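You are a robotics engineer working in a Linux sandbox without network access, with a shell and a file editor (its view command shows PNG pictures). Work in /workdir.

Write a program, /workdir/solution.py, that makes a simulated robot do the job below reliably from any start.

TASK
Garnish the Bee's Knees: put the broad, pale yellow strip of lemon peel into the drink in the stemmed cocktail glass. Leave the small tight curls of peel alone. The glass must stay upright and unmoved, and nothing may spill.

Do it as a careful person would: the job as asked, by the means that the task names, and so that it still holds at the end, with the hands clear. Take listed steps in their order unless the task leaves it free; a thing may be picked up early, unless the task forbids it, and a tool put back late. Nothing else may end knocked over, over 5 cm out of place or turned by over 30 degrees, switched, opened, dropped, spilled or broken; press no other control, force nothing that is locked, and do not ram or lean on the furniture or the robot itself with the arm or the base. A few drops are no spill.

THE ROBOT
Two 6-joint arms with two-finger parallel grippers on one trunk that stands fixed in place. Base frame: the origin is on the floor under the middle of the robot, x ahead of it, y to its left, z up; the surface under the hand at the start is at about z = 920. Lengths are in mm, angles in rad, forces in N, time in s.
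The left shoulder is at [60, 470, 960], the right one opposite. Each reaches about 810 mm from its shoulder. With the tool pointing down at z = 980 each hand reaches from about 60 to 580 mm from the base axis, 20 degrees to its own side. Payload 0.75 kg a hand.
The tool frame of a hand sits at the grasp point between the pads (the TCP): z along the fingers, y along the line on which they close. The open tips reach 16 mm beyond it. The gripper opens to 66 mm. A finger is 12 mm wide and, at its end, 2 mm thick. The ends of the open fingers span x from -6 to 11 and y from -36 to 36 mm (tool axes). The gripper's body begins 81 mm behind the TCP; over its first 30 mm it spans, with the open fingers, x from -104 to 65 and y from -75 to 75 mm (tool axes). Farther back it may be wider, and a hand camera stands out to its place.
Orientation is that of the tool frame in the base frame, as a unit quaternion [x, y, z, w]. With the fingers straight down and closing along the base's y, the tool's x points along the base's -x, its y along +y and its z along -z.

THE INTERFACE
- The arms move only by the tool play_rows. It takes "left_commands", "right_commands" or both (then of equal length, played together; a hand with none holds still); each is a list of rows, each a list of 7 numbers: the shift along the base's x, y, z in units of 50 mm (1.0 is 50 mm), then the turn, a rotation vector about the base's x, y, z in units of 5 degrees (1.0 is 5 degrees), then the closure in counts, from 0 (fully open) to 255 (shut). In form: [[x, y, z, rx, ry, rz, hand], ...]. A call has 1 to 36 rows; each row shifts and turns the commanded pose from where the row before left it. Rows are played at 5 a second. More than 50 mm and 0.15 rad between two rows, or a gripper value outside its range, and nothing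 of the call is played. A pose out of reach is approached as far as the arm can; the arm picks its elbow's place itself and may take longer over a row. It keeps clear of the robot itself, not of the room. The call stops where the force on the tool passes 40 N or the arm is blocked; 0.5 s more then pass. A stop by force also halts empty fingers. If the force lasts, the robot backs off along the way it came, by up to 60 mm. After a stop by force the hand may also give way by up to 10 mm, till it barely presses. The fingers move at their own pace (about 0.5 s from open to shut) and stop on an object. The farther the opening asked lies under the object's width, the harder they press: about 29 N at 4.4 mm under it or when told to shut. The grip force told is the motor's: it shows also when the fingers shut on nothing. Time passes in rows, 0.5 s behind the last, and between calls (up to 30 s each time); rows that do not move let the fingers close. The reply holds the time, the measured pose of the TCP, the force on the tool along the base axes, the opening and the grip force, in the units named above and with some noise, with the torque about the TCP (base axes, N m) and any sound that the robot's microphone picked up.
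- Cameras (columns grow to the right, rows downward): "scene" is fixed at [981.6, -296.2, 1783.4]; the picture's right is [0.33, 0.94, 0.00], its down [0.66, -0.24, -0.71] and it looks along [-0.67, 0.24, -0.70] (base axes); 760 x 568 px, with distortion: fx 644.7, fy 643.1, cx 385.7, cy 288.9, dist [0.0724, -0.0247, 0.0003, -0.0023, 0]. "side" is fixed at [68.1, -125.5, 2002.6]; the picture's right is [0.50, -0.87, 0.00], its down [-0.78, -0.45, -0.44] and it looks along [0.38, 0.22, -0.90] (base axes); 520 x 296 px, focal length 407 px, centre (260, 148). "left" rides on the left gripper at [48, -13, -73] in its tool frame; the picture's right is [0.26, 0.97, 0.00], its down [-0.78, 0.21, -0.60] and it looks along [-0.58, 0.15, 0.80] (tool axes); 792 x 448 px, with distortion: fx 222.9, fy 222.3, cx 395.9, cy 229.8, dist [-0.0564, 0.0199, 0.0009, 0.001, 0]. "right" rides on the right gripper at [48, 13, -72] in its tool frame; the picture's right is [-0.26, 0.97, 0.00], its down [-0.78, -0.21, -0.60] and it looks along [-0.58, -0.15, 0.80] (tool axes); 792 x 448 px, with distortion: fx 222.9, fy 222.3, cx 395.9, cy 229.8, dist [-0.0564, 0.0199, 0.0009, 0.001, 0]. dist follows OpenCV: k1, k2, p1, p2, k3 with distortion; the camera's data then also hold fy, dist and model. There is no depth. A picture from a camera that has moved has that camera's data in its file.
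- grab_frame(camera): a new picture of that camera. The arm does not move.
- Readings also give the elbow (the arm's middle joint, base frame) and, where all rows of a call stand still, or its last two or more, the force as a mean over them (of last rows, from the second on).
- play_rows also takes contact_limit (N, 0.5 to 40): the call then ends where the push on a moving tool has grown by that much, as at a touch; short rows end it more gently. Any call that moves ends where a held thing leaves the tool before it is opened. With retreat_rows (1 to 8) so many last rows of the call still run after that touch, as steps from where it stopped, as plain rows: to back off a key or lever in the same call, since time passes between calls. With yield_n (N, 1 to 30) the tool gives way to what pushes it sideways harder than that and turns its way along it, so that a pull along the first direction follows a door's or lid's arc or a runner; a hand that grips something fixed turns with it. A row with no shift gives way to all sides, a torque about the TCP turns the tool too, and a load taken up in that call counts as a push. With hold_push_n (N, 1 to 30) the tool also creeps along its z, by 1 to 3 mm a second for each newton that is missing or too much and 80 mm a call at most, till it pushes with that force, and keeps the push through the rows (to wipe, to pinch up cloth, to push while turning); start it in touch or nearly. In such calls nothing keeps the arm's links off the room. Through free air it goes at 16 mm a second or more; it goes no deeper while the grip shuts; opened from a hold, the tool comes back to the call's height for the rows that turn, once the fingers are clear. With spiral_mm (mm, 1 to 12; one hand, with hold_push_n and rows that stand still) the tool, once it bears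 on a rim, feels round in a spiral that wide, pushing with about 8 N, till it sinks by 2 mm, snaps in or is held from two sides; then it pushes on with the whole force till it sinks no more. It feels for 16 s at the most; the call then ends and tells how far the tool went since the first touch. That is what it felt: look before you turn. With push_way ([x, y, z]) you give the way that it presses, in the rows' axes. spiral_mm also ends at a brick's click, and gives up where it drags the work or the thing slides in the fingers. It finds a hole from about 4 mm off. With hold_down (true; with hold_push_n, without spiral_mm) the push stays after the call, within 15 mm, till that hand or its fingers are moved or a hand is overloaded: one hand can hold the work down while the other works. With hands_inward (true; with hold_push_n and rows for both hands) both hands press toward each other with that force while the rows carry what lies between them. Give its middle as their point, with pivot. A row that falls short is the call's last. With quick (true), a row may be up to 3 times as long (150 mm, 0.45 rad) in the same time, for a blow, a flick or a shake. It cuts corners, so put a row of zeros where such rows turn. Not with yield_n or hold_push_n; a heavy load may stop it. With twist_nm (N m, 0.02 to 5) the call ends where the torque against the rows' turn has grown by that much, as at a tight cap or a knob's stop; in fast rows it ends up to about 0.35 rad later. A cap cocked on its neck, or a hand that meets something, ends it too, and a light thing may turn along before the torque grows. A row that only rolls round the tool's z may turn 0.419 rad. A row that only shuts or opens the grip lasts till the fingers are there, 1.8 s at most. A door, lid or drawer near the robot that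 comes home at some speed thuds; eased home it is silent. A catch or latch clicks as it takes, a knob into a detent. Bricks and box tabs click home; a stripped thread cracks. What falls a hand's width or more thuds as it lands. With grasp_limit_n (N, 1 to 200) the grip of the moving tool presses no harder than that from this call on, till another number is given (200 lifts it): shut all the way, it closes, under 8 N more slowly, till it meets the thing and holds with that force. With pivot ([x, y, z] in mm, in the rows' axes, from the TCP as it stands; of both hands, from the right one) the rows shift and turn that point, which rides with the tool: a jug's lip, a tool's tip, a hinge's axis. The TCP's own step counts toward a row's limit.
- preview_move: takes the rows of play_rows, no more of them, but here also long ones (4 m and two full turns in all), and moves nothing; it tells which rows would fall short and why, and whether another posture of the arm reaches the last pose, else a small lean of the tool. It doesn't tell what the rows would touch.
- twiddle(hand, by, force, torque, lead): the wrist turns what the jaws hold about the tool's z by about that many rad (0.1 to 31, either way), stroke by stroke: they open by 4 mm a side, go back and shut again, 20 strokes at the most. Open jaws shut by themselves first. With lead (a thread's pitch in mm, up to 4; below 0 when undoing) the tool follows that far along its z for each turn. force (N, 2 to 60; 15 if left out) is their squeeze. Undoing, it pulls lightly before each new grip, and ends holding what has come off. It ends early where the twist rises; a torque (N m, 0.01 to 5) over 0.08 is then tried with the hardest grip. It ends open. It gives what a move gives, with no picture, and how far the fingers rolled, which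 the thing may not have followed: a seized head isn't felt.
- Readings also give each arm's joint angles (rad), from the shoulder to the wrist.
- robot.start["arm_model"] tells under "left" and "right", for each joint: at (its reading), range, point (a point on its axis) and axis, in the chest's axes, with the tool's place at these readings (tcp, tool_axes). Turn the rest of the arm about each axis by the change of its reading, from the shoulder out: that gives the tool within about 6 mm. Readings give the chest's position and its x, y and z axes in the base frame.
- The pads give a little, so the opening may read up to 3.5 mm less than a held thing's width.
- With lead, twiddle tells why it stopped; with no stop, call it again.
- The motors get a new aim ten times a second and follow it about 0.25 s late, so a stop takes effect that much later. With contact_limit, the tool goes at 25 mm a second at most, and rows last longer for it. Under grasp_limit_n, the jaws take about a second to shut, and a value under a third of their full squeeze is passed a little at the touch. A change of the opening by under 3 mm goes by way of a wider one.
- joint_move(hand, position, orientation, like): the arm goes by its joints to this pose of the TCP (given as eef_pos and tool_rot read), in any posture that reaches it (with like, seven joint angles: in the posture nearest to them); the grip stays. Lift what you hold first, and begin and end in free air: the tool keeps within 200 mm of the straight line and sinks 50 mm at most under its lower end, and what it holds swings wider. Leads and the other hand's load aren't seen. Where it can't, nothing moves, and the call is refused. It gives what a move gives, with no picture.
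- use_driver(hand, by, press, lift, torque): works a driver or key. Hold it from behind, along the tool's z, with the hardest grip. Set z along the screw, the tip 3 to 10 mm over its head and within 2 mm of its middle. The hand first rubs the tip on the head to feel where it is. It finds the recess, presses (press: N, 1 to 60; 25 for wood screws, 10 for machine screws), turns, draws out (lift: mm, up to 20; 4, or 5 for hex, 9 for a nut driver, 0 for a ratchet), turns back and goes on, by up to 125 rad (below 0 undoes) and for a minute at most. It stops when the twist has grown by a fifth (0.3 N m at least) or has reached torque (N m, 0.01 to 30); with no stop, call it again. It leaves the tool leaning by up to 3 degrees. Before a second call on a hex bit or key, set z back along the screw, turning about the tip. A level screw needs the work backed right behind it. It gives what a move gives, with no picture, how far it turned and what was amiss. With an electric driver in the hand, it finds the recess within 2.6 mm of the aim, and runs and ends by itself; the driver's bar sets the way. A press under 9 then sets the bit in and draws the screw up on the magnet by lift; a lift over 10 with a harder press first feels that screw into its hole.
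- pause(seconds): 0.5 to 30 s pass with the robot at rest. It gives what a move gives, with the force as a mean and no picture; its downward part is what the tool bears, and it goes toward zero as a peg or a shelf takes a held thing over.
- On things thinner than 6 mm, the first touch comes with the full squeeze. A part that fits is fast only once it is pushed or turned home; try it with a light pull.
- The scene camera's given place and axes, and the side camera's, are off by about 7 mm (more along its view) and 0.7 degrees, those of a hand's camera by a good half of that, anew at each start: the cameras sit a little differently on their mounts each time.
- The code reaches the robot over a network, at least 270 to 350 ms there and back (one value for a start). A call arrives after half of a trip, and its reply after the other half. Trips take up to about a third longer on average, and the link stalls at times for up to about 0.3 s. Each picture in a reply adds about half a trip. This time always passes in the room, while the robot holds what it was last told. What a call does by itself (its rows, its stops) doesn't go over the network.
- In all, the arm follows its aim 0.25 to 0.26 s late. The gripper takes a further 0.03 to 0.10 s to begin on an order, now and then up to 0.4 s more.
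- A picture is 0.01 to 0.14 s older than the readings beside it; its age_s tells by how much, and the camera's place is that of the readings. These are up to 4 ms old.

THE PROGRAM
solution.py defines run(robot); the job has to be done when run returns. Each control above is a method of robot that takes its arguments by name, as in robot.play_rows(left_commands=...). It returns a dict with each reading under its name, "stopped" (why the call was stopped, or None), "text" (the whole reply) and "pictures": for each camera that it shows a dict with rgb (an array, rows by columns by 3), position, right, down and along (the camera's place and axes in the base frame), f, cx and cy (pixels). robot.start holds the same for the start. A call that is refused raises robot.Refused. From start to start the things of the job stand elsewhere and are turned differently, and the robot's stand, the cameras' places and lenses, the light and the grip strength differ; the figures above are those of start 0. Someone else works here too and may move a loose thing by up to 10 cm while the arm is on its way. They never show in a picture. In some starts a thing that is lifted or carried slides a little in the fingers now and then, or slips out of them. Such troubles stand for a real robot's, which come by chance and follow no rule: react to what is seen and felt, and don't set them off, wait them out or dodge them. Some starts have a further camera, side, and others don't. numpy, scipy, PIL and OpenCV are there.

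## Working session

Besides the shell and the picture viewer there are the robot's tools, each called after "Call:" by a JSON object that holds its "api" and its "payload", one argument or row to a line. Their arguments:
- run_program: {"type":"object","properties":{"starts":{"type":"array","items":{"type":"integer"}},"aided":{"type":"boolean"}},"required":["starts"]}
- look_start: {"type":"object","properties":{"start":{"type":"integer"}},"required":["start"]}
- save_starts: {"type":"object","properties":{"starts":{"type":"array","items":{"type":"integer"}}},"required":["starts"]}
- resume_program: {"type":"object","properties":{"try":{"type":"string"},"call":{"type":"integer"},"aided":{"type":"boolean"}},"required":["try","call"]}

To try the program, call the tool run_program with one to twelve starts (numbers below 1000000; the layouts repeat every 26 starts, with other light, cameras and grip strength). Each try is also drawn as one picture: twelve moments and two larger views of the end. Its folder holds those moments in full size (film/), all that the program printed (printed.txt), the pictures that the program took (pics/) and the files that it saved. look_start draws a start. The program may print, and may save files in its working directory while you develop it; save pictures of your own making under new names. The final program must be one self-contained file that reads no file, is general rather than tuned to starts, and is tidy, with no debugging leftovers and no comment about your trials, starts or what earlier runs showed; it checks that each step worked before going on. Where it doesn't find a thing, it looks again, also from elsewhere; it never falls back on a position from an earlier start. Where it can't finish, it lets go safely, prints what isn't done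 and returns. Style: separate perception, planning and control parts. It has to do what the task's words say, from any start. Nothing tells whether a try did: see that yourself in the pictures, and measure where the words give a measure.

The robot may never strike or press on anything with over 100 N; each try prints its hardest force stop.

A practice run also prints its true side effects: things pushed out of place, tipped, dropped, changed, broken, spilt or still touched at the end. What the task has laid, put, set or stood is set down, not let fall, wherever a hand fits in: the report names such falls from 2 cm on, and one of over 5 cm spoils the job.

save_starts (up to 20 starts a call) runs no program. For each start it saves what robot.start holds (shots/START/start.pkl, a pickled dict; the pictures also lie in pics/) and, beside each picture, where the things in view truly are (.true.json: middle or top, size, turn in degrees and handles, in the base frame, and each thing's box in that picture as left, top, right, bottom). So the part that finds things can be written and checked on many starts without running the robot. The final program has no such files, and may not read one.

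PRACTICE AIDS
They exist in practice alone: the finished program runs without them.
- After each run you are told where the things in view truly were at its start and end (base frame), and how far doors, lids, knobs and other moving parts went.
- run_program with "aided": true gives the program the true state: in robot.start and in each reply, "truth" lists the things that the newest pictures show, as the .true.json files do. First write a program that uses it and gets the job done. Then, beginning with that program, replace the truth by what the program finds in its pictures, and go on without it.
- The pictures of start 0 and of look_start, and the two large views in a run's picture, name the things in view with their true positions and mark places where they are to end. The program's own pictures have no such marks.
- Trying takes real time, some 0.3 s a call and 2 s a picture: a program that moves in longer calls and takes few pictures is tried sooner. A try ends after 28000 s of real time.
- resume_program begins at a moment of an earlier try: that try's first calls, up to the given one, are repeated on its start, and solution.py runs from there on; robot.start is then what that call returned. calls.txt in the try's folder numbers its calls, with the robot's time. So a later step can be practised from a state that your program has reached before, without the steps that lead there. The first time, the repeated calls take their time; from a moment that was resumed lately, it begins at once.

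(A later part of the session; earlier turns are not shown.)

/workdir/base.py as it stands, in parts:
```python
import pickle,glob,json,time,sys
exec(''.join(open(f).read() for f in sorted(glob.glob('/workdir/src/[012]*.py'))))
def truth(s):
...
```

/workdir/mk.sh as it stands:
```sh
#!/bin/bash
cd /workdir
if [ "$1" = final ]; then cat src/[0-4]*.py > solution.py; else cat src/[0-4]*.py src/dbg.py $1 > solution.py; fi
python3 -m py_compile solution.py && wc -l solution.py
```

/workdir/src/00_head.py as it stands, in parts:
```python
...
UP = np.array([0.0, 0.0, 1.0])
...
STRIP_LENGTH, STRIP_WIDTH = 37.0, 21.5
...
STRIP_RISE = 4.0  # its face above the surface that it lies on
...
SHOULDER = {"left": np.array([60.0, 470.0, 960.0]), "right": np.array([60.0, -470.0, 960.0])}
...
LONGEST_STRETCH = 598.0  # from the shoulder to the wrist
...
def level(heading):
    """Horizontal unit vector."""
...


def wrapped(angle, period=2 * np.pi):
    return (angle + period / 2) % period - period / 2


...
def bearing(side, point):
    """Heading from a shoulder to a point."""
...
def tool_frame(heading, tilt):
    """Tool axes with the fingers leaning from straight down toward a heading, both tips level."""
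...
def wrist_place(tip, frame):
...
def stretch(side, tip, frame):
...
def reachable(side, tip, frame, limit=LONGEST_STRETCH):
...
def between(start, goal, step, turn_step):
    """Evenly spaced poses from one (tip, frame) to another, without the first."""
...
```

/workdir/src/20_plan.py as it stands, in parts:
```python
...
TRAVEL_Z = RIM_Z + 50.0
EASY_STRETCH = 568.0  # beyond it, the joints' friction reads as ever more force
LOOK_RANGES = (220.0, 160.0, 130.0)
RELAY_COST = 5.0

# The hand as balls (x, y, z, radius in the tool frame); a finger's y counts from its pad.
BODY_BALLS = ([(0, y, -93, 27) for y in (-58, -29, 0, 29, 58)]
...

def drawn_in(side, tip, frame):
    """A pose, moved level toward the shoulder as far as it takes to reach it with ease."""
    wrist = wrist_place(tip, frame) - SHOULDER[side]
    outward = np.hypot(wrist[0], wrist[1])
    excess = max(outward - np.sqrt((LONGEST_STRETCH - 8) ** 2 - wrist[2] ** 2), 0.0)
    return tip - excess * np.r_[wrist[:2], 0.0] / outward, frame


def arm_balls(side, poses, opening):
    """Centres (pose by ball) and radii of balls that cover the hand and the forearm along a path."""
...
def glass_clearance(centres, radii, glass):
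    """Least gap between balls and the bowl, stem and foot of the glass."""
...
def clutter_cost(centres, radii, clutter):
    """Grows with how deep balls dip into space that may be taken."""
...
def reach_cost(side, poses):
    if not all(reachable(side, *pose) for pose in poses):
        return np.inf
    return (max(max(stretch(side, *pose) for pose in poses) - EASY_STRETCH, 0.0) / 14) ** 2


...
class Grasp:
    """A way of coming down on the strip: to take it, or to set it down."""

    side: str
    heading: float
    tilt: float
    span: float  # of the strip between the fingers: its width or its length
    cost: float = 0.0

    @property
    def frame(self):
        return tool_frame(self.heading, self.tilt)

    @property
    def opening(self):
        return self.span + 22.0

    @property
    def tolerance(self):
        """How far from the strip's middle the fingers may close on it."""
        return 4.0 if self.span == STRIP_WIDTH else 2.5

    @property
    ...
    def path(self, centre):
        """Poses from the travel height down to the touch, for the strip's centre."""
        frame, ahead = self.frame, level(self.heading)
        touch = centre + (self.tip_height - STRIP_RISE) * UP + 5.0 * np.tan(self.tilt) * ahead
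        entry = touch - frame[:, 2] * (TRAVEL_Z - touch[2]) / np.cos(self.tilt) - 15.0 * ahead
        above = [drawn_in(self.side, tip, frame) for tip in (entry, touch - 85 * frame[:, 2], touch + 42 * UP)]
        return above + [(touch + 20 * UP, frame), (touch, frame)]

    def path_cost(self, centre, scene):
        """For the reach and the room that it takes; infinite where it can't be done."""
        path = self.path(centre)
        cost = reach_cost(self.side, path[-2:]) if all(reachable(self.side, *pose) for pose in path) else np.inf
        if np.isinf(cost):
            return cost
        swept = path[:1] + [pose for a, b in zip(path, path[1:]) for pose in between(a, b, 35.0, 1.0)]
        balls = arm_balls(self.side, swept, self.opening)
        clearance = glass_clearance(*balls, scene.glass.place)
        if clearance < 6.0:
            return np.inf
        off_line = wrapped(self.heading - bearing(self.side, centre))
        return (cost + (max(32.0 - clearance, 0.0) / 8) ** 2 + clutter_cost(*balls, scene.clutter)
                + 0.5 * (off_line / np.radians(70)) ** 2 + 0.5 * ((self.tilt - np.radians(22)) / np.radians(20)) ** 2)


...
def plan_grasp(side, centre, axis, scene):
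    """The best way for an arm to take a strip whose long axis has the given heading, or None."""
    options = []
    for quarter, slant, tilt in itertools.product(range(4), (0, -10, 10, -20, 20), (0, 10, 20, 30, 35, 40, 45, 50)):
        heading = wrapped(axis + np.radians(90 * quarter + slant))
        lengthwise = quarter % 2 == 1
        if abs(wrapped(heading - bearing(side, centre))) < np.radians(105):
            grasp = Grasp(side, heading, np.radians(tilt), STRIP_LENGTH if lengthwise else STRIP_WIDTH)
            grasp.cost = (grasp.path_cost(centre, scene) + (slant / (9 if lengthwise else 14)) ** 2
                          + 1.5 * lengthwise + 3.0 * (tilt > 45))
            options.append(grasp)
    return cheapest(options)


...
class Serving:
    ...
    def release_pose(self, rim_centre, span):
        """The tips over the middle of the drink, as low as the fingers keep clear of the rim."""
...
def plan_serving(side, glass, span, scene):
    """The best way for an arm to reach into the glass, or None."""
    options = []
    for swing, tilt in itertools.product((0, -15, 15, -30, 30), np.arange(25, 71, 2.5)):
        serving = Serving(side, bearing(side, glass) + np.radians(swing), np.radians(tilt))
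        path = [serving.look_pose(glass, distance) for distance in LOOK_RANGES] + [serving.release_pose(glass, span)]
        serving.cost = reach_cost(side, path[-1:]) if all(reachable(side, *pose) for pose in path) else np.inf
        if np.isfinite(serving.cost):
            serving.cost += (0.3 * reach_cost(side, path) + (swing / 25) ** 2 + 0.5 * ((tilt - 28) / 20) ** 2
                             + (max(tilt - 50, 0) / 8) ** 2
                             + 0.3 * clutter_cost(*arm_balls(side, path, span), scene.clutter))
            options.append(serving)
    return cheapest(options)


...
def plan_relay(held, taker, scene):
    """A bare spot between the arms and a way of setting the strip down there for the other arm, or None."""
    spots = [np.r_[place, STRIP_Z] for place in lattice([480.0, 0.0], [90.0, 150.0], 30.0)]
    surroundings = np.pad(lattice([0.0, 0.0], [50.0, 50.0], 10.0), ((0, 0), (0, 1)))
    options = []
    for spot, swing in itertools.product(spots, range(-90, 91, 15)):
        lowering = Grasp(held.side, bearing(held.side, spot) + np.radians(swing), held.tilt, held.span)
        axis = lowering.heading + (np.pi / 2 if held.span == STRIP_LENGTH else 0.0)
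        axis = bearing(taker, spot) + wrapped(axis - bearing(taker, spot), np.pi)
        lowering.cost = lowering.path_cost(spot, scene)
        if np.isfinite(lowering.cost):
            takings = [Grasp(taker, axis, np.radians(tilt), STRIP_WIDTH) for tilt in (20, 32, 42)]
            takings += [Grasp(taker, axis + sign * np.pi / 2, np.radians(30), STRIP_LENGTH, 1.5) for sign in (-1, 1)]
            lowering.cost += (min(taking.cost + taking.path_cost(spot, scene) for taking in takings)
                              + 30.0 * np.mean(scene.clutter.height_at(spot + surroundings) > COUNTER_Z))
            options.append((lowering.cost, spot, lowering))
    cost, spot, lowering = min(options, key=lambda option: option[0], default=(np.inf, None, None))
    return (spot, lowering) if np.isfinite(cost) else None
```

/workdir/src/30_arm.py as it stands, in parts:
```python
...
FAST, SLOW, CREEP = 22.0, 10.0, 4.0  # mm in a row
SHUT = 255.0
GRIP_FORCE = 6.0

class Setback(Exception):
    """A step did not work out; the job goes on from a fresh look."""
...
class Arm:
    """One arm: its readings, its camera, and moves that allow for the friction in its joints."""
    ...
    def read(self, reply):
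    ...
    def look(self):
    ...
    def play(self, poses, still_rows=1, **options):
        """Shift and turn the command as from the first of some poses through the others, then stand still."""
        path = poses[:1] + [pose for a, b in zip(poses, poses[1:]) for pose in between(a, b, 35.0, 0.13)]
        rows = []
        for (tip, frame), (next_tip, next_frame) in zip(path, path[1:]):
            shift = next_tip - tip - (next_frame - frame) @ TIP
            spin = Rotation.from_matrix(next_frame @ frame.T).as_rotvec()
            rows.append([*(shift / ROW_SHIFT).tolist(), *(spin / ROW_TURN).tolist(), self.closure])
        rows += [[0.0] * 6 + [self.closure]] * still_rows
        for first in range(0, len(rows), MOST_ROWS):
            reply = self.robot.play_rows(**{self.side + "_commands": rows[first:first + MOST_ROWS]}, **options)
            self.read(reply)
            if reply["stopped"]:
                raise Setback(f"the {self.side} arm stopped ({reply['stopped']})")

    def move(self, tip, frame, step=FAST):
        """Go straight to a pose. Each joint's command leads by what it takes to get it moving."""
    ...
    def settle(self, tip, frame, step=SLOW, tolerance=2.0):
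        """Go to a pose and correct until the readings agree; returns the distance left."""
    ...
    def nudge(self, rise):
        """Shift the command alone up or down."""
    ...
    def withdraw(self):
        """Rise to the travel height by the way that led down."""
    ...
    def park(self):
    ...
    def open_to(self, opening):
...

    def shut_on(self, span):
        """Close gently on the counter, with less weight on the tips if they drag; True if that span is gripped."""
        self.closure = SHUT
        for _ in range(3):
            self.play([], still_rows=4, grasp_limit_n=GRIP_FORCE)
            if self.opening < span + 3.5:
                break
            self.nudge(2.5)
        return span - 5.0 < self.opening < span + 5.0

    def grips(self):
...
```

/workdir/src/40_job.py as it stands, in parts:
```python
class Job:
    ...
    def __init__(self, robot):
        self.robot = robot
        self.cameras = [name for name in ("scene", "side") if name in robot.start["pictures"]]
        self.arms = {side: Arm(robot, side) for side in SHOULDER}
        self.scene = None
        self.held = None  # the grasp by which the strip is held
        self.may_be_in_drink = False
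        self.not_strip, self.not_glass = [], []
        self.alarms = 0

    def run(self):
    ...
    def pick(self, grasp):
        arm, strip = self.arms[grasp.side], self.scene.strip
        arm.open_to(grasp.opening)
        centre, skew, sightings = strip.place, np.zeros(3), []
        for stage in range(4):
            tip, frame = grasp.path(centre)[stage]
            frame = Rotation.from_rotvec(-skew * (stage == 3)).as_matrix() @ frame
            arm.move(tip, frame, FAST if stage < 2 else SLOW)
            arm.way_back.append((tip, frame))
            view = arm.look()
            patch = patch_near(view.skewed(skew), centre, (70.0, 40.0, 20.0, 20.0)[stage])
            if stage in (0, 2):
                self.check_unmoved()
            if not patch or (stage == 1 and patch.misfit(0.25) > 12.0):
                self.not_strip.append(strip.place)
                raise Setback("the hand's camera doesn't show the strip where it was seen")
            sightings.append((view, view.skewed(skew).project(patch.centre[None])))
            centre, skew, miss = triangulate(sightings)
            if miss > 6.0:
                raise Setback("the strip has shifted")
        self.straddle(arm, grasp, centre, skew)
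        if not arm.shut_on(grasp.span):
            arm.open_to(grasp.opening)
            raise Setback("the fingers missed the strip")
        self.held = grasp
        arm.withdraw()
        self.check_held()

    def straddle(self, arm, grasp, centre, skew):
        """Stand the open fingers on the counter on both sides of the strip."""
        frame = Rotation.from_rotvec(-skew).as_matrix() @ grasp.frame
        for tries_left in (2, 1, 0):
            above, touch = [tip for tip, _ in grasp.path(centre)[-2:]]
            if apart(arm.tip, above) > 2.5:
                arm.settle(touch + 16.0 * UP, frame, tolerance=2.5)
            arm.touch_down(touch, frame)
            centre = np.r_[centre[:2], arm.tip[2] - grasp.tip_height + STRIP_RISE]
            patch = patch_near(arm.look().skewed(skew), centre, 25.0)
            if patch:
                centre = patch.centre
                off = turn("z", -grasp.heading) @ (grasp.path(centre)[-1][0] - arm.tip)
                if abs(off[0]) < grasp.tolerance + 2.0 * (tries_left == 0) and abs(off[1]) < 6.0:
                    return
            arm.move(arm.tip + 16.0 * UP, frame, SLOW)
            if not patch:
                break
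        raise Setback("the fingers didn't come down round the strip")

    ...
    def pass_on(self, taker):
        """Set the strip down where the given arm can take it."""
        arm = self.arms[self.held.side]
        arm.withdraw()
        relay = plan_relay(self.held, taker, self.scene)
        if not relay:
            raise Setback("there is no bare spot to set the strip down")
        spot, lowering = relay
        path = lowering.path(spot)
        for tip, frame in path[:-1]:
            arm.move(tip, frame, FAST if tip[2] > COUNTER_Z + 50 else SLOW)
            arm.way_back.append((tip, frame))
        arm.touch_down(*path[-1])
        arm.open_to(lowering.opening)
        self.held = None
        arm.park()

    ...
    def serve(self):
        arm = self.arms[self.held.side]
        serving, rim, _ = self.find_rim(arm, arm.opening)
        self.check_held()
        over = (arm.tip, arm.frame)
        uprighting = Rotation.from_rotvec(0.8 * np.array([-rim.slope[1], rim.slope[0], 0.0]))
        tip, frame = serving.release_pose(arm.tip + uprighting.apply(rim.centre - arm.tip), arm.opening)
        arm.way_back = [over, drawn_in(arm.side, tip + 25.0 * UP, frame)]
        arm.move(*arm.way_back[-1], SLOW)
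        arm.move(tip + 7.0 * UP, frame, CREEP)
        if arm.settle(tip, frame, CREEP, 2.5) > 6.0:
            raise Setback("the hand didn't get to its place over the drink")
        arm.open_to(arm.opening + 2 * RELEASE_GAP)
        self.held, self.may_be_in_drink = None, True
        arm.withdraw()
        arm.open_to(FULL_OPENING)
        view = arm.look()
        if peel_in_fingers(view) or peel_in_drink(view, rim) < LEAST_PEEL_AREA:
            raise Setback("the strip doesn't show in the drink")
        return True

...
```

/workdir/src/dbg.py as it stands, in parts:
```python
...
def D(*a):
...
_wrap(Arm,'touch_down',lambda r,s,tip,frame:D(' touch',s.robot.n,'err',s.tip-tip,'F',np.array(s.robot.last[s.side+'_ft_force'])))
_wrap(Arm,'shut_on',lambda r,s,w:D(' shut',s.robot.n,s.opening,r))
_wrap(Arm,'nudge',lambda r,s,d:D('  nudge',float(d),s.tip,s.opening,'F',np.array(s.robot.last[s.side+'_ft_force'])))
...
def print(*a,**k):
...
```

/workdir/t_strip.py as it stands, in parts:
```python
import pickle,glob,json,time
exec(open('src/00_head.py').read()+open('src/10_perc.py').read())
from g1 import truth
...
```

View /workdir/v/a.png

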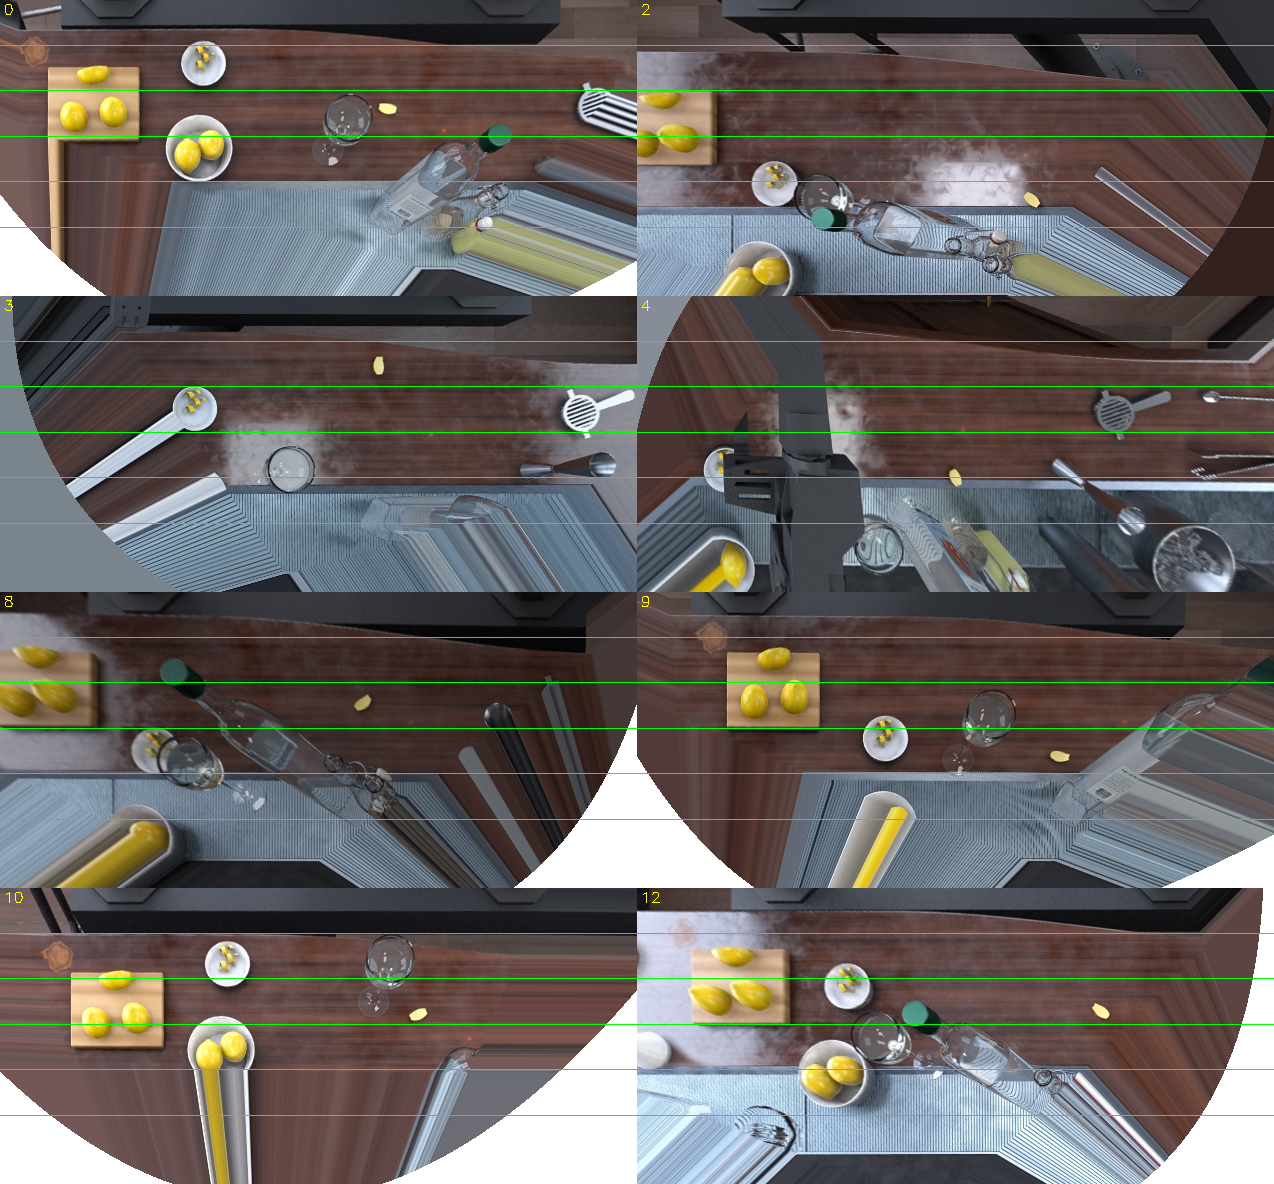

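```bash
cd /workdir && grep -E "^  mv|touch|shut|!!|PICK|Looking" runs/008_start8/dbg.txt | sed -E 's/ +/ /g' | cut -c1-120 | head -70
```

```text
PICK [449.1 109.1 924. ] 16.8 [ 650.3 -136.6 1038. ] 0.85 right 37.9 45.0 37.0 3.7
 mv 4 r [ 311 2 1088] err [-0.3 -1.5 -0.8] F 18 st 492 w 59.0
 mv 9 r [393 70 984] err [-1.7 -1.6 -2.9] F 21 st 528 w 59.0
 mv 12 r [447 109 966] err [-2.3 0.5 -3.3] F 34 st 579 w 59.0
 mv 17 r [451 114 942] err [-0.4 -1.1 -0.4] F 32 st 583 w 59.0
 mv 20 r [451 113 917] err [2.2 3.1 4.2] F 12 st 577 w 59.0
 touch 22 err [ 2.5 3.7 -0.8] F [ -8.7 -13.9 1. ]
 mv 25 r [454 117 937] err [-1.4 -2.2 -4.9] F 32 st 586 w 59.0
 mv 26 r [452 114 916] err [1.7 1.4 5. ] F 38 st 578 w 59.0
 touch 28 err [ 0.5 -0.1 0.3] F [-1.7 -3.4 -9. ]
 shut 31 0.0 False
Looking again, as the fingers missed the strip.
 mv 33 r [451 114 942] err [-2.3 -1.8 -7.6] F 10 st 583 w 58.9
 mv 34 r [447 109 966] err [3.7 1.6 2.5] F 39 st 579 w 58.9
 mv 35 r [393 70 984] err [ 0. -0.1 1.7] F 27 st 528 w 58.9
 mv 36 r [ 311 2 1088] err [-0.2 -0.5 1.3] F 16 st 492 w 58.9
 mv 37 r [ 300 -470 1140] err [-0.1 0.7 2.6] F 16 st 465 w 58.9
PICK [448.8 109.3 924. ] 16.7 [ 650.3 -136.7 1038. ] 0.86 right 37.4 45.0 37.0 3.9
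 mv 41 r [ 310 3 1088] err [ 0.3 -0.5 -5.5] F 18 st 494 w 58.9
 mv 46 r [392 70 984] err [-2.7 0. -3. ] F 23 st 528 w 58.9
 mv 49 r [446 109 966] err [-0.1 0.5 -1. ] F 33 st 579 w 58.9
 mv 54 r [451 114 942] err [ 0.5 -1. -2. ] F 34 st 584 w 58.9
 mv 57 r [450 114 917] err [1.4 0.8 3.8] F 15 st 578 w 59.0
 touch 59 err [ 1.3 1. -1.3] F [ -5.8 -12. 1.1]
 shut 62 36.4 True
 mv 63 r [451 114 942] err [-0.4 -0.7 -0.8] F 10 st 584 w 36.4
 mv 64 r [446 109 966] err [1. 1.2 1.7] F 39 st 579 w 36.4
 mv 65 r [392 70 984] err [ 1.6 -0.1 1.5] F 21 st 528 w 36.4
 mv 66 r [ 310 3 1088] err [-0.1 0. 3.4] F 19 st 494 w 36.4
 !! 69 ['heard: thud', 'stopped in row 8 (right hand): the held thing left the tool; the commanded pose is now the measu
Looking again, as the right arm stopped (stopped in row 8 (right hand): the held thing left the tool; the commanded pose
Looking again, as the strip is no longer in the fingers.
 mv 73 r [ 300 -470 1140] err [-2. -3.2 7.2] F 16 st 465 w 66.0
PICK [414.8 81.5 924. ] 17.3 [ 650.3 -136.7 1038. ] 0.86 right 13.1 45.0 21.5 2.9
 mv 77 r [ 245 42 1088] err [ 0.4 2.9 -7.3] F 28 st 557 w 43.2
 mv 82 r [344 67 984] err [-1.8 -0.9 -0.9] F 22 st 551 w 43.2
 mv 85 r [411 82 966] err [-0.9 -0.6 -1.1] F 32 st 580 w 43.2
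 mv 90 r [418 84 941] err [-0.8 1.7 -0.5] F 24 st 583 w 43.2
 mv 93 r [418 84 916] err [ 2.3 -0.7 3.5] F 17 st 578 w 43.3
 touch 95 err [ 2.4 -0.6 -1.5] F [-1.8 -1.7 5.3]
 shut 98 21.6 True
 mv 99 r [418 84 941] err [-1. -2.3 -4. ] F 10 st 583 w 21.4
 mv 100 r [411 82 966] err [ 1.2 -0.9 2.2] F 37 st 580 w 21.4
 mv 101 r [344 67 984] err [-0.3 2.3 1. ] F 28 st 551 w 21.4
 mv 102 r [ 245 42 1088] err [-1.8 -0.3 0.3] F 9 st 557 w 21.4
 mv 105 r [ 573 -181 1132] err [-0.4 0.8 1.1] F 24 st 538 w 21.2
 mv 108 r [ 614 -149 1095] err [ 2.9 0.2 -0.1] F 29 st 561 w 21.2
 mv 111 r [ 635 -138 1080] err [-0.4 -0.6 -1.9] F 32 st 574 w 21.2
 mv 116 r [ 654 -128 1057] err [-1. -0.3 -0.8] F 31 st 583 w 21.2
 mv 117 r [ 654 -128 1039] err [1.6 0.2 2.2] F 37 st 576 w 21.2
 mv 118 r [ 654 -128 1032] err [-0. -1.2 -0.2] F 33 st 573 w 21.2
 mv 120 r [ 654 -128 1057] err [-1.3 1. -2.8] F 35 st 583 w 29.2
 mv 121 r [ 634 -138 1078] err [0.8 1.7 2.3] F 33 st 574 w 29.2
 mv 125 r [ 300 -470 1140] err [2.3 2.1 6.5] F 16 st 465 w 66.0
```

```bash
cd /workdir && python3 - <<'E'
import re,glob,numpy as np
for f in sorted(glob.glob('runs/*/dbg.txt')):
    R={}
    for l in open(f):
        m=re.search(r'mv \d+ (\w) .* F (\d+) st (\d+)',l)
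        if m and int(m[3])>480: R.setdefault(m[1],[]).append(int(m[2])*np.sqrt(303**2-(int(m[3])/2)**2)/1000)
    for k,v in R.items(): print(f,k,len(v),np.round(np.sort(v)[::-1][:6],2))
E
grep -h -o "force stops [0-9]*" -r runs/*/printed.txt | sort | uniq -c; grep -l -i "force" runs/*/dbg.txt; grep -h "!!" runs/*/dbg.txt | cut -c1-160 | head
```

```text
runs/006_start12/dbg.txt r 14 [3.21 2.89 2.76 2.72 2.5  2.48]
runs/006_start2/dbg.txt r 20 [3.11 2.87 2.84 2.54 2.48 2.48]
runs/006_start4/dbg.txt r 11 [3.06 2.87 2.84 2.5  2.49 2.01]
runs/006_start5/dbg.txt l 17 [3.5  2.86 2.83 2.83 2.77 2.62]
runs/006_start8/dbg.txt r 11 [3.2  3.13 3.06 2.98 2.83 2.78]
runs/006_start9/dbg.txt l 25 [3.25 3.1  2.86 2.71 2.66 2.56]
runs/007_start0/dbg.txt l 17 [3.18 3.01 2.73 2.67 2.67 2.63]
runs/007_start0/dbg.txt r 2 [3.07 2.9 ]
runs/008_start6/dbg.txt l 13 [4.05 3.83 3.78 3.35 3.35 3.22]
runs/008_start8/dbg.txt r 37 [4.02 3.53 3.49 3.49 3.48 3.46]
   !! 33 stopped in row 8 (left hand): the held thing left the tool; the commanded pose is now the measured one ['stopped in row 8 (left hand): the held thing l
   !! 144 ['stopped in row 4 (left hand): the held thing left the tool; the commanded pose is now the measured one']
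   !! 69 ['heard: thud', 'stopped in row 8 (right hand): the held thing left the tool; the commanded pose is now the measured one']
```

```bash
cd /workdir && cat > exp7.py <<'E'
def _run(robot):
    for side in SHOULDER:
        arm=Arm(robot,side);sg=1 if side=='left' else -1
        hd=-sg*1.0;fr=tool_frame(hd,np.radians(45))
        def at(st,z):
            tip=np.r_[SHOULDER[side][:2],z]+700*level(hd)
            w=wrist_place(tip,fr)-SHOULDER[side];o=np.hypot(*w[:2])
            return tip+(np.sqrt(st**2-w[2]**2)-o)*level(hd)
        arm.move(at(520,1080),fr)
        for st in(570,580,588,596):
            for s in (st,530):
                for k in range(3):
                    try: arm.move(at(s,1080),fr,SLOW);break
                    except Setback as e: D('STOP',arm.tip,stretch(side,arm.tip,arm.frame),np.array(robot.last[side+'_ft_force']),robot.last['text'][-300:].split('\n')[-1]);arm.lead*=0
        arm.park()
E
./mk.sh exp7.py
```

```text
1249 solution.py
```

Call:
{"api": "run_program", "payload": {
  "starts": [8],
  "aided": true
}}

```text
start 8: the program ran to its end; ended at 62 s after 20 calls; force stops 0; side effects: none; picture: runs/012_start8/film.png
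truly, at the start (base frame, mm): broad lemon twist middle [447.0, 115.0, 924.0], turned 129.0 degrees; cocktail glass middle [650.0, -129.0, 979.0], turned -17.0 degrees; lemon wedge middle [373.0, -548.0, 940.0]; lemon half middle [455.0, -505.0, 951.0], turned -90.0 degrees; cutting board middle [430.0, -550.0, 926.0], turned -90.0 degrees; cocktail strainer middle [425.0, 580.0, 925.0], turned 110.0 degrees; lemon half middle [465.0, -590.0, 951.0], turned -50.0 degrees; jigger middle [565.0, 435.0, 978.0], turned -90.0 degrees; lemon twist middle [533.0, -314.0, 932.0], turned -79.0 degrees; lemon twist middle [549.0, -302.0, 932.0], turned -89.0 degrees; lemon twist middle [565.0, -317.0, 932.0], turned -90.0 degrees; garnish dish middle [564.0, -310.0, 929.0], turned -90.0 degrees; ice cube middle [629.0, 601.0, 962.0], turned -159.0 degrees; ice cube middle [645.0, 568.0, 962.0], turned 93.0 degrees; shaker lid middle [705.0, 415.0, 1097.0], turned -90.0 degrees; ice cube middle [666.0, 584.0, 984.0], turned 5.0 degrees
truly, at the end (base frame, mm): broad lemon twist middle [447.0, 115.0, 924.0], turned 129.0 degrees; cocktail glass middle [650.0, -129.0, 979.0], turned -17.0 degrees; lemon wedge middle [373.0, -548.0, 940.0]; lemon half middle [455.0, -505.0, 951.0], turned -90.0 degrees; cutting board middle [430.0, -550.0, 926.0], turned -90.0 degrees; cocktail strainer middle [425.0, 580.0, 925.0], turned 110.0 degrees; lemon half middle [465.0, -590.0, 951.0], turned -50.0 degrees; jigger middle [565.0, 435.0, 978.0], turned -90.0 degrees; lemon twist middle [533.0, -314.0, 932.0], turned -79.0 degrees; lemon twist middle [549.0, -302.0, 932.0], turned -89.0 degrees; lemon twist middle [565.0, -317.0, 932.0], turned -90.0 degrees; garnish dish middle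 [564.0, -310.0, 929.0], turned -90.0 degrees; ice cube middle [629.0, 601.0, 962.0], turned -159.0 degrees; ice cube middle [645.0, 568.0, 962.0], turned 93.0 degrees; shaker lid middle [705.0, 415.0, 1097.0], turned -90.0 degrees; ice cube middle [666.0, 584.0, 984.0], turned 5.0 degrees
truly, parts that move: honey syrup bottle lever turns from 0 (shut) to 135 (open) degrees: 25 at the start, 25 to 25 on the way, 25 at the end; honey syrup bottle bail turns from 0 (shut) to 170 (open) degrees: 160.2 at the start, 160.2 to 160.2 on the way, 160.2 at the end; honey syrup bottle stopper turns from 0 (shut) to 180 (open) degrees: -63.8 at the start, -63.8 to -63.8 on the way, -63.8 at the end; lemon juice bottle stopper turns from 0 (shut) to 180 (open) degrees: -157.3 at the start, -157.3 to -157.3 on the way, -157.3 at the end; lemon juice bottle bail turns from 0 (shut) to 170 (open) degrees: 168.1 at the start, 168.1 to 168.1 on the way, 168.1 at the end; lemon juice bottle lever turns from 0 (shut) to 135 (open) degrees: 24.3 at the start, 24.3 to 24.3 on the way, 24.3 at the end
```

```bash
cd /workdir && sed -E 's/ +/ /g' runs/012_start8/dbg.txt | cut -c1-220
```

```text
 mv 1 l [ 379 -27 1080] err [ 0.7 -0.7 -4.6] F 21 st 520 w 66.0
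 mv 2 l [ 410 -76 1080] err [-0.2 0.5 -0.6] F 29 st 570 w 66.0
 mv 3 l [ 385 -37 1080] err [-0.6 0.1 5.9] F 24 st 530 w 66.0
 mv 4 l [ 416 -85 1080] err [ 0.9 0.1 -5.9] F 31 st 580 w 66.0
 mv 5 l [ 385 -37 1080] err [-1.4 -2. 5.1] F 24 st 530 w 66.0
 mv 6 l [ 421 -93 1080] err [-0.3 0.1 -5.5] F 34 st 588 w 66.0
 mv 7 l [ 385 -37 1080] err [1.5 0.5 7. ] F 24 st 530 w 66.0
 mv 8 l [ 426 -100 1080] err [-1.8 1.3 -7.1] F 35 st 595 w 66.0
 mv 9 l [ 385 -37 1080] err [ 0.2 -0.3 5.5] F 24 st 530 w 66.0
 mv 10 l [ 300 470 1140] err [ 0.2 -0.8 2.9] F 16 st 465 w 66.0
 mv 11 r [ 379 27 1080] err [-2. -1.2 -2.4] F 20 st 520 w 66.0
 mv 12 r [ 410 76 1080] err [ 0.5 1.1 -2.5] F 30 st 570 w 66.0
 mv 13 r [ 385 37 1080] err [2. 0.8 3.2] F 26 st 530 w 66.0
 mv 14 r [ 416 85 1080] err [-1.9 -0.4 -2.7] F 33 st 580 w 66.0
 mv 15 r [ 385 37 1080] err [0.3 2.1 3.4] F 26 st 530 w 66.0
 mv 16 r [ 421 93 1080] err [-0.8 -1.2 -4.3] F 36 st 588 w 66.0
 mv 17 r [ 385 37 1080] err [1.7 0.5 3.3] F 27 st 530 w 66.0
 mv 18 r [ 426 100 1080] err [-2.6 -1.8 -3.1] F 36 st 595 w 66.0
 mv 19 r [ 385 37 1080] err [2.1 2.1 2.8] F 26 st 530 w 66.0
 mv 20 r [ 300 -470 1140] err [-0.6 0.4 1.8] F 14 st 465 w 66.0
```

```bash
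cd /workdir && python3 - <<'E'
import re
def sub(f,a,b,n=1):
    s=open(f).read();assert s.count(a)>=1,(f,a);open(f,'w').write(s.replace(a,b) if n==0 else s.replace(a,b,n))
P='src/20_plan.py'
sub(P,'''def drawn_in(side, tip, frame):
    """A pose, moved level toward the shoulder as far as it takes to reach it with ease."""
    wrist = wrist_place(tip, frame) - SHOULDER[side]
    outward = np.hypot(wrist[0], wrist[1])
    excess = max(outward - np.sqrt((LONGEST_STRETCH - 8) ** 2 - wrist[2] ** 2), 0.0)
    return tip - excess * np.r_[wrist[:2], 0.0] / outward, frame
''','''def drawn_in(side, tip, frame, limit=EASY_STRETCH):
    """A pose, moved level toward the shoulder as far as it takes to keep the arm's stretch within a limit."""
    wrist = wrist_place(tip, frame) - SHOULDER[side]
    outward = np.hypot(wrist[0], wrist[1])
    excess = max(outward - np.sqrt(limit**2 - wrist[2] ** 2), 0.0)
    return tip - excess * np.r_[wrist[:2], 0.0] / outward, frame


def raised(side, pose, shift):
    """A pose above another one that strains the arm no more."""
    tip, frame = pose
    return drawn_in(side, tip + shift, frame, max(stretch(side, tip, frame), EASY_STRETCH))
''')
sub(P,'''    @property
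    def tolerance(self):
        """How far from the strip's middle the fingers may close on it."""
        return 4.0 if self.span == STRIP_WIDTH else 2.5

''','')
sub(P,'''        touch = centre + (self.tip_height - STRIP_RISE) * UP + 5.0 * np.tan(self.tilt) * ahead
        entry = touch - frame[:, 2] * (TRAVEL_Z - touch[2]) / np.cos(self.tilt) - 15.0 * ahead
        above = [drawn_in(self.side, tip, frame) for tip in (entry, touch - 85 * frame[:, 2], touch + 42 * UP)]
        return above + [(touch + 20 * UP, frame), (touch, frame)]

    def path_cost(self, centre, scene):
        """For the reach and the room that it takes; infinite where it can't be done."""
        path = self.path(centre)
        cost = reach_cost(self.side, path[-2:]) if all(reachable(self.side, *pose) for pose in path) else np.inf
        if np.isinf(cost):
            return cost
        swept = path[:1] + [pose for a, b in zip(path, path[1:]) for pose in between(a, b, 35.0, 1.0)]
        balls = arm_balls(self.side, swept, self.opening)
        clearance = glass_clearance(*balls, scene.glass.place)
        if clearance < 6.0:
            return np.inf
        off_line = wrapped(self.heading - bearing(self.side, centre))
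        return (cost + (max(32.0 - clearance, 0.0) / 8) ** 2 + clutter_cost(*balls, scene.clutter)
                + 0.5 * (off_line / np.radians(70)) ** 2 + 0.5 * ((self.tilt - np.radians(22)) / np.radians(20)) ** 2)
''','''        touch = centre + (self.tip_height - STRIP_RISE) * UP + (3.5 + 2.0 * np.tan(self.tilt)) * ahead
        entry = -frame[:, 2] * (TRAVEL_Z - touch[2]) / np.cos(self.tilt) - 15.0 * ahead
        return [raised(self.side, (touch, frame), shift) for shift in (entry, -85 * frame[:, 2], 42 * UP, 18 * UP, 0.0)]

    def sweep_cost(self, path, scene):
        """For the reach and the room that a path takes; infinite where it can't be done."""
        cost = reach_cost(self.side, path)
        if np.isinf(cost):
            return cost
        swept = path[:1] + [pose for a, b in zip(path, path[1:]) for pose in between(a, b, 35.0, 1.0)]
        balls = arm_balls(self.side, swept, self.opening)
        clearance = glass_clearance(*balls, scene.glass.place)
        if clearance < 6.0:
            return np.inf
        return cost + (max(32.0 - clearance, 0.0) / 8) ** 2 + clutter_cost(*balls, scene.clutter)

    def path_cost(self, centre, scene):
        off_line = wrapped(self.heading - bearing(self.side, centre))
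        return (self.sweep_cost(self.path(centre), scene) + 0.5 * (off_line / np.radians(70)) ** 2
                + 0.5 * ((self.tilt - np.radians(22)) / np.radians(20)) ** 2)

    def loaded_path(self, centre, scene):
        """The path with the strip in the fingers: kept over the counter where there is room for that."""
        path = self.path(centre)
        least_x = min(centre[0], SURELY_COUNTER_X)
        steeper = [drawn_in(self.side, np.r_[max(tip[0], least_x), tip[1:]], frame) for tip, frame in path[:2]]
        return min(steeper + path[2:], path, key=lambda p: self.sweep_cost(p, scene) + 1.0 * (p is path))
''')
sub(P,'RELAY_COST = 5.0\n','RELAY_COST = 5.0\nSURELY_COUNTER_X = 400.0\n')
sub(P,'+ 1.5 * lengthwise','+ 0.8 * lengthwise')
sub(P,'STRIP_LENGTH, 1.5)','STRIP_LENGTH, 0.8)')
A='src/30_arm.py'
sub(A,'GRIP_FORCE = 6.0','GRIP_FORCE = 12.0')
sub(A,'''            if reply["stopped"]:
''','''            if reply["stopped"]:
                self.lead = np.zeros(6)
''')
sub(A,'''    def shut_on(self, span):
        """Close gently on the counter, with less weight on the tips if they drag; True if that span is gripped."""
        self.closure = SHUT
        for _ in range(3):
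            self.play([], still_rows=4, grasp_limit_n=GRIP_FORCE)
            if self.opening < span + 3.5:
                break
            self.nudge(2.5)
        return span - 5.0 < self.opening < span + 5.0
''','''    def shut_on(self, span):
        """Close gently on the counter, with less weight on the tips while they drag short of a span."""
        self.closure = SHUT
        self.play([], still_rows=4, grasp_limit_n=GRIP_FORCE)
        for _ in range(5):
            if self.opening > span + 2.0:
                self.nudge(2.0)
''')
J='src/40_job.py'
sub(J,'''        self.straddle(arm, grasp, centre, skew)
        if not arm.shut_on(grasp.span):
            arm.open_to(grasp.opening)
            raise Setback("the fingers missed the strip")
        self.held = grasp
        arm.withdraw()
''','''        self.straddle(arm, grasp, centre, skew)
        arm.shut_on(grasp.span)
        if not -1.6 - 0.5 * self.misses < arm.opening - grasp.span < 2.0 + 0.5 * self.misses:
            self.misses = min(self.misses + 1, 6)
            arm.open_to(grasp.opening)
            raise Setback("the fingers didn't get the strip by its middle")
        self.held = grasp
        arm.way_back[:2] = grasp.loaded_path(centre, self.scene)[:2]
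        arm.withdraw()
''')
sub(J,'self.alarms = 0\n','self.alarms = self.misses = 0\n')
sub(J,'''                arm.settle(touch + 16.0 * UP, frame, tolerance=2.5)
''','''                arm.settle(above, frame, tolerance=2.5)
''')
sub(J,"if abs(off[0]) < grasp.tolerance + 2.0 * (tries_left == 0)","if abs(off[0]) < 3.2 + 1.5 * (tries_left == 0)")
sub(J,"arm.move(arm.tip + 16.0 * UP, frame, SLOW)","arm.move(*raised(arm.side, (arm.tip, frame), 18.0 * UP), SLOW)")
sub(J,"path = lowering.path(spot)","path = lowering.loaded_path(spot, self.scene)")
sub(J,'''        tip, frame = serving.release_pose(arm.tip + uprighting.apply(rim.centre - arm.tip), arm.opening)
        arm.way_back = [over, drawn_in(arm.side, tip + 25.0 * UP, frame)]
        arm.move(*arm.way_back[-1], SLOW)
        arm.move(tip + 7.0 * UP, frame, CREEP)
        if arm.settle(tip, frame, CREEP, 2.5) > 6.0:
''','''        release = serving.release_pose(arm.tip + uprighting.apply(rim.centre - arm.tip), arm.opening)
        arm.way_back = [over, raised(arm.side, release, 25.0 * UP)]
        arm.move(*arm.way_back[-1], SLOW)
        arm.look()
        arm.move(*raised(arm.side, release, 7.0 * UP), CREEP)
        if arm.settle(*release, CREEP, 2.5) > 6.0:
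''')
sub('src/dbg.py',"D(' shut',s.robot.n,s.opening,r)","D(' shut',s.robot.n,s.opening)")
E
python3 t7.py; ./mk.sh
```

```text
0 l h-100 t20 w22 c0.6 st500 gl59 cl0.0 | l h0 t42 c0.3 st567 dz-4 0.6
1 l h-79 t20 w22 c0.7 st499 gl48 cl0.2 | l h0 t45 c0.4 st565 dz-4 0.6
2 l h-41 t40 w37 c11.0 st538 gl269 cl4.0 | r h0 t45 c0.6 st566 dz-4 | relay [420.  30.] l h-66 t40 w37 c0.6 st463 gl239 cl0.0 2.8
3 r h90 t45 w37 c3.7 st557 gl157 cl2.1 | r h0 t35 c0.1 st571 dz-4 0.6
4 r h24 t45 w22 c4.7 st584 gl92 cl2.8 | r h0 t32 c0.0 st568 dz-4 0.6
5 l h-43 t20 w22 c0.0 st462 gl49 cl0.0 | l h0 t28 c0.0 st508 dz-4 0.6
6 l h-99 t35 w22 c0.6 st431 gl32 cl0.0 | l h0 t28 c0.0 st518 dz-4 0.5
7 l h31 t35 w22 c0.9 st445 gl32 cl0.2 | l h0 t28 c0.0 st559 dz-4 0.5
8 r h38 t45 w37 c2.6 st575 gl197 cl0.0 | r h0 t48 c0.9 st572 dz-3 0.8
9 l h-9 t30 w37 c1.8 st489 gl110 cl0.0 | l h0 t53 c0.9 st569 dz-1 0.4
10 l h-66 t30 w22 c1.3 st439 gl24 cl0.2 | l h0 t28 c0.0 st510 dz-4 0.5
11 l h-85 t30 w22 c0.2 st419 gl38 cl0.0 | l h0 t28 c0.0 st552 dz-4 0.6
12 l h54 t20 w22 c6.5 st457 gl247 cl0.0 | r h-15 t50 c1.0 st565 dz-4 | relay [390.  30.] l h-113 t20 w22 c0.4 st546 gl87 cl0.0 2.2
0 l h-99 t10 w22 c2.4 st513 gl45 cl1.3 | l h0 t40 c0.5 st574 dz-4 0.6
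1 l h11 t20 w37 c1.5 st508 gl43 cl0.0 | l h0 t45 c0.4 st566 dz-4 0.4
2 l h-31 t40 w37 c11.1 st538 gl264 cl3.1 | r h0 t45 c0.6 st568 dz-4 | relay [450.   0.] l h-80 t40 w37 c4.6 st519 gl200 cl0.3 3.2
3 r h90 t40 w37 c8.0 st568 gl161 cl6.6 | r h0 t38 c0.1 st563 dz-4 0.6
4 r h35 t45 w22 c7.0 st578 gl80 cl5.0 | r h0 t35 c0.3 st558 dz-4 0.4
5 l h-43 t30 w22 c0.9 st425 gl55 cl0.7 | l h0 t32 c0.2 st485 dz-4 0.7
6 l h-110 t30 w22 c2.6 st453 gl26 cl0.8 | l h0 t30 c0.0 st505 dz-4 0.7
7 l h21 t20 w22 c1.0 st455 gl29 cl0.0 | l h0 t28 c0.0 st564 dz-4 0.5
8 r h37 t45 w37 c2.9 st568 gl201 cl0.0 | r h0 t50 c1.4 st557 dz-2 0.5
9 l h-8 t30 w37 c2.0 st490 gl109 cl0.2 | l h0 t53 c0.8 st568 dz-1 0.6
10 l h-56 t20 w22 c11.3 st462 gl15 cl5.4 | l h0 t28 c0.0 st509 dz-4 0.4
11 l h-84 t20 w22 c0.3 st447 gl28 cl0.0 | l h0 t28 c0.0 st552 dz-4 0.6
12 l h52 t20 w22 c8.6 st454 gl249 cl0.0 | r h15 t48 c3.1 st573 dz-4 | relay [420.  30.] l h9 t20 w22 c0.7 st564 gl82 cl0.0 2.4
1247 solution.py
```

```bash
cd /workdir && cat > ed.py <<'E'
def sub(f,a,b):
    f='/workdir/src/'+{'H':'00_head.py','V':'10_perc.py','G':'12_glass.py','S':'14_scene.py','P':'20_plan.py','A':'30_arm.py','J':'40_job.py','D':'dbg.py'}[f]
    s=open(f).read();assert s.count(a)==1,(f,s.count(a),a);open(f,'w').write(s.replace(a,b))
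E
python3 - <<'E'
from ed import *
sub('P','''    return (max(max(stretch(side, *pose) for pose in poses) - EASY_STRETCH, 0.0) / 14) ** 2
''','''    excess = max(stretch(side, *pose) for pose in poses) - EASY_STRETCH
    return (max(excess + 25.0, 0.0) / 45) ** 2 + (max(excess, 0.0) / 15) ** 2
''')
sub('P',"return min(steeper + path[2:], path, key","return min(path, steeper + path[2:], key")
sub('P','''            serving.cost += (0.3 * reach_cost(side, path) + (swing / 25) ** 2 + 0.5 * ((tilt - 28) / 20) ** 2
                             + (max(tilt - 50, 0) / 8) ** 2
''','''            serving.cost += ((swing / 25) ** 2 + 0.5 * ((tilt - 28) / 20) ** 2 + (max(tilt - 50, 0) / 8) ** 2
''')
E
python3 t7.py | head -13; ./mk.sh
```

```text
0 l h-100 t20 w22 c1.0 st500 gl59 cl0.0 | l h0 t45 c0.5 st558 dz-4 0.5
1 l h-79 t20 w22 c0.9 st499 gl48 cl0.2 | l h0 t48 c0.6 st556 dz-4 0.4
2 l h-41 t40 w37 c11.3 st538 gl269 cl4.0 | r h0 t48 c0.8 st558 dz-3 | relay [420.  30.] l h-66 t40 w37 c0.8 st463 gl239 cl0.0 2.9
3 r h90 t45 w37 c4.1 st557 gl157 cl2.1 | r h0 t40 c0.2 st552 dz-4 0.6
4 r h24 t45 w22 c5.5 st584 gl92 cl2.8 | r h0 t38 c0.1 st549 dz-4 0.4
5 l h-43 t20 w22 c0.0 st462 gl49 cl0.0 | l h0 t28 c0.0 st508 dz-4 0.5
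6 l h-99 t35 w22 c0.6 st431 gl32 cl0.0 | l h0 t28 c0.0 st518 dz-4 0.5
7 l h31 t35 w22 c0.9 st445 gl32 cl0.2 | l h0 t32 c0.0 st541 dz-4 0.6
8 r h38 t45 w37 c3.5 st575 gl197 cl0.0 | r h0 t50 c1.3 st564 dz-2 0.4
9 l h-9 t30 w37 c2.1 st489 gl110 cl0.0 | l h0 t53 c1.2 st569 dz-1 0.3
10 l h-66 t30 w22 c1.3 st439 gl24 cl0.2 | l h0 t28 c0.0 st510 dz-4 0.4
11 l h-85 t30 w22 c0.2 st419 gl38 cl0.0 | l h0 t30 c0.0 st543 dz-4 0.6
12 l h54 t20 w22 c6.8 st457 gl247 cl0.0 | r h-15 t50 c1.2 st565 dz-4 | relay [390.  60.] l h-81 t20 w22 c0.8 st499 gl129 cl0.0 2.0
1247 solution.py
```

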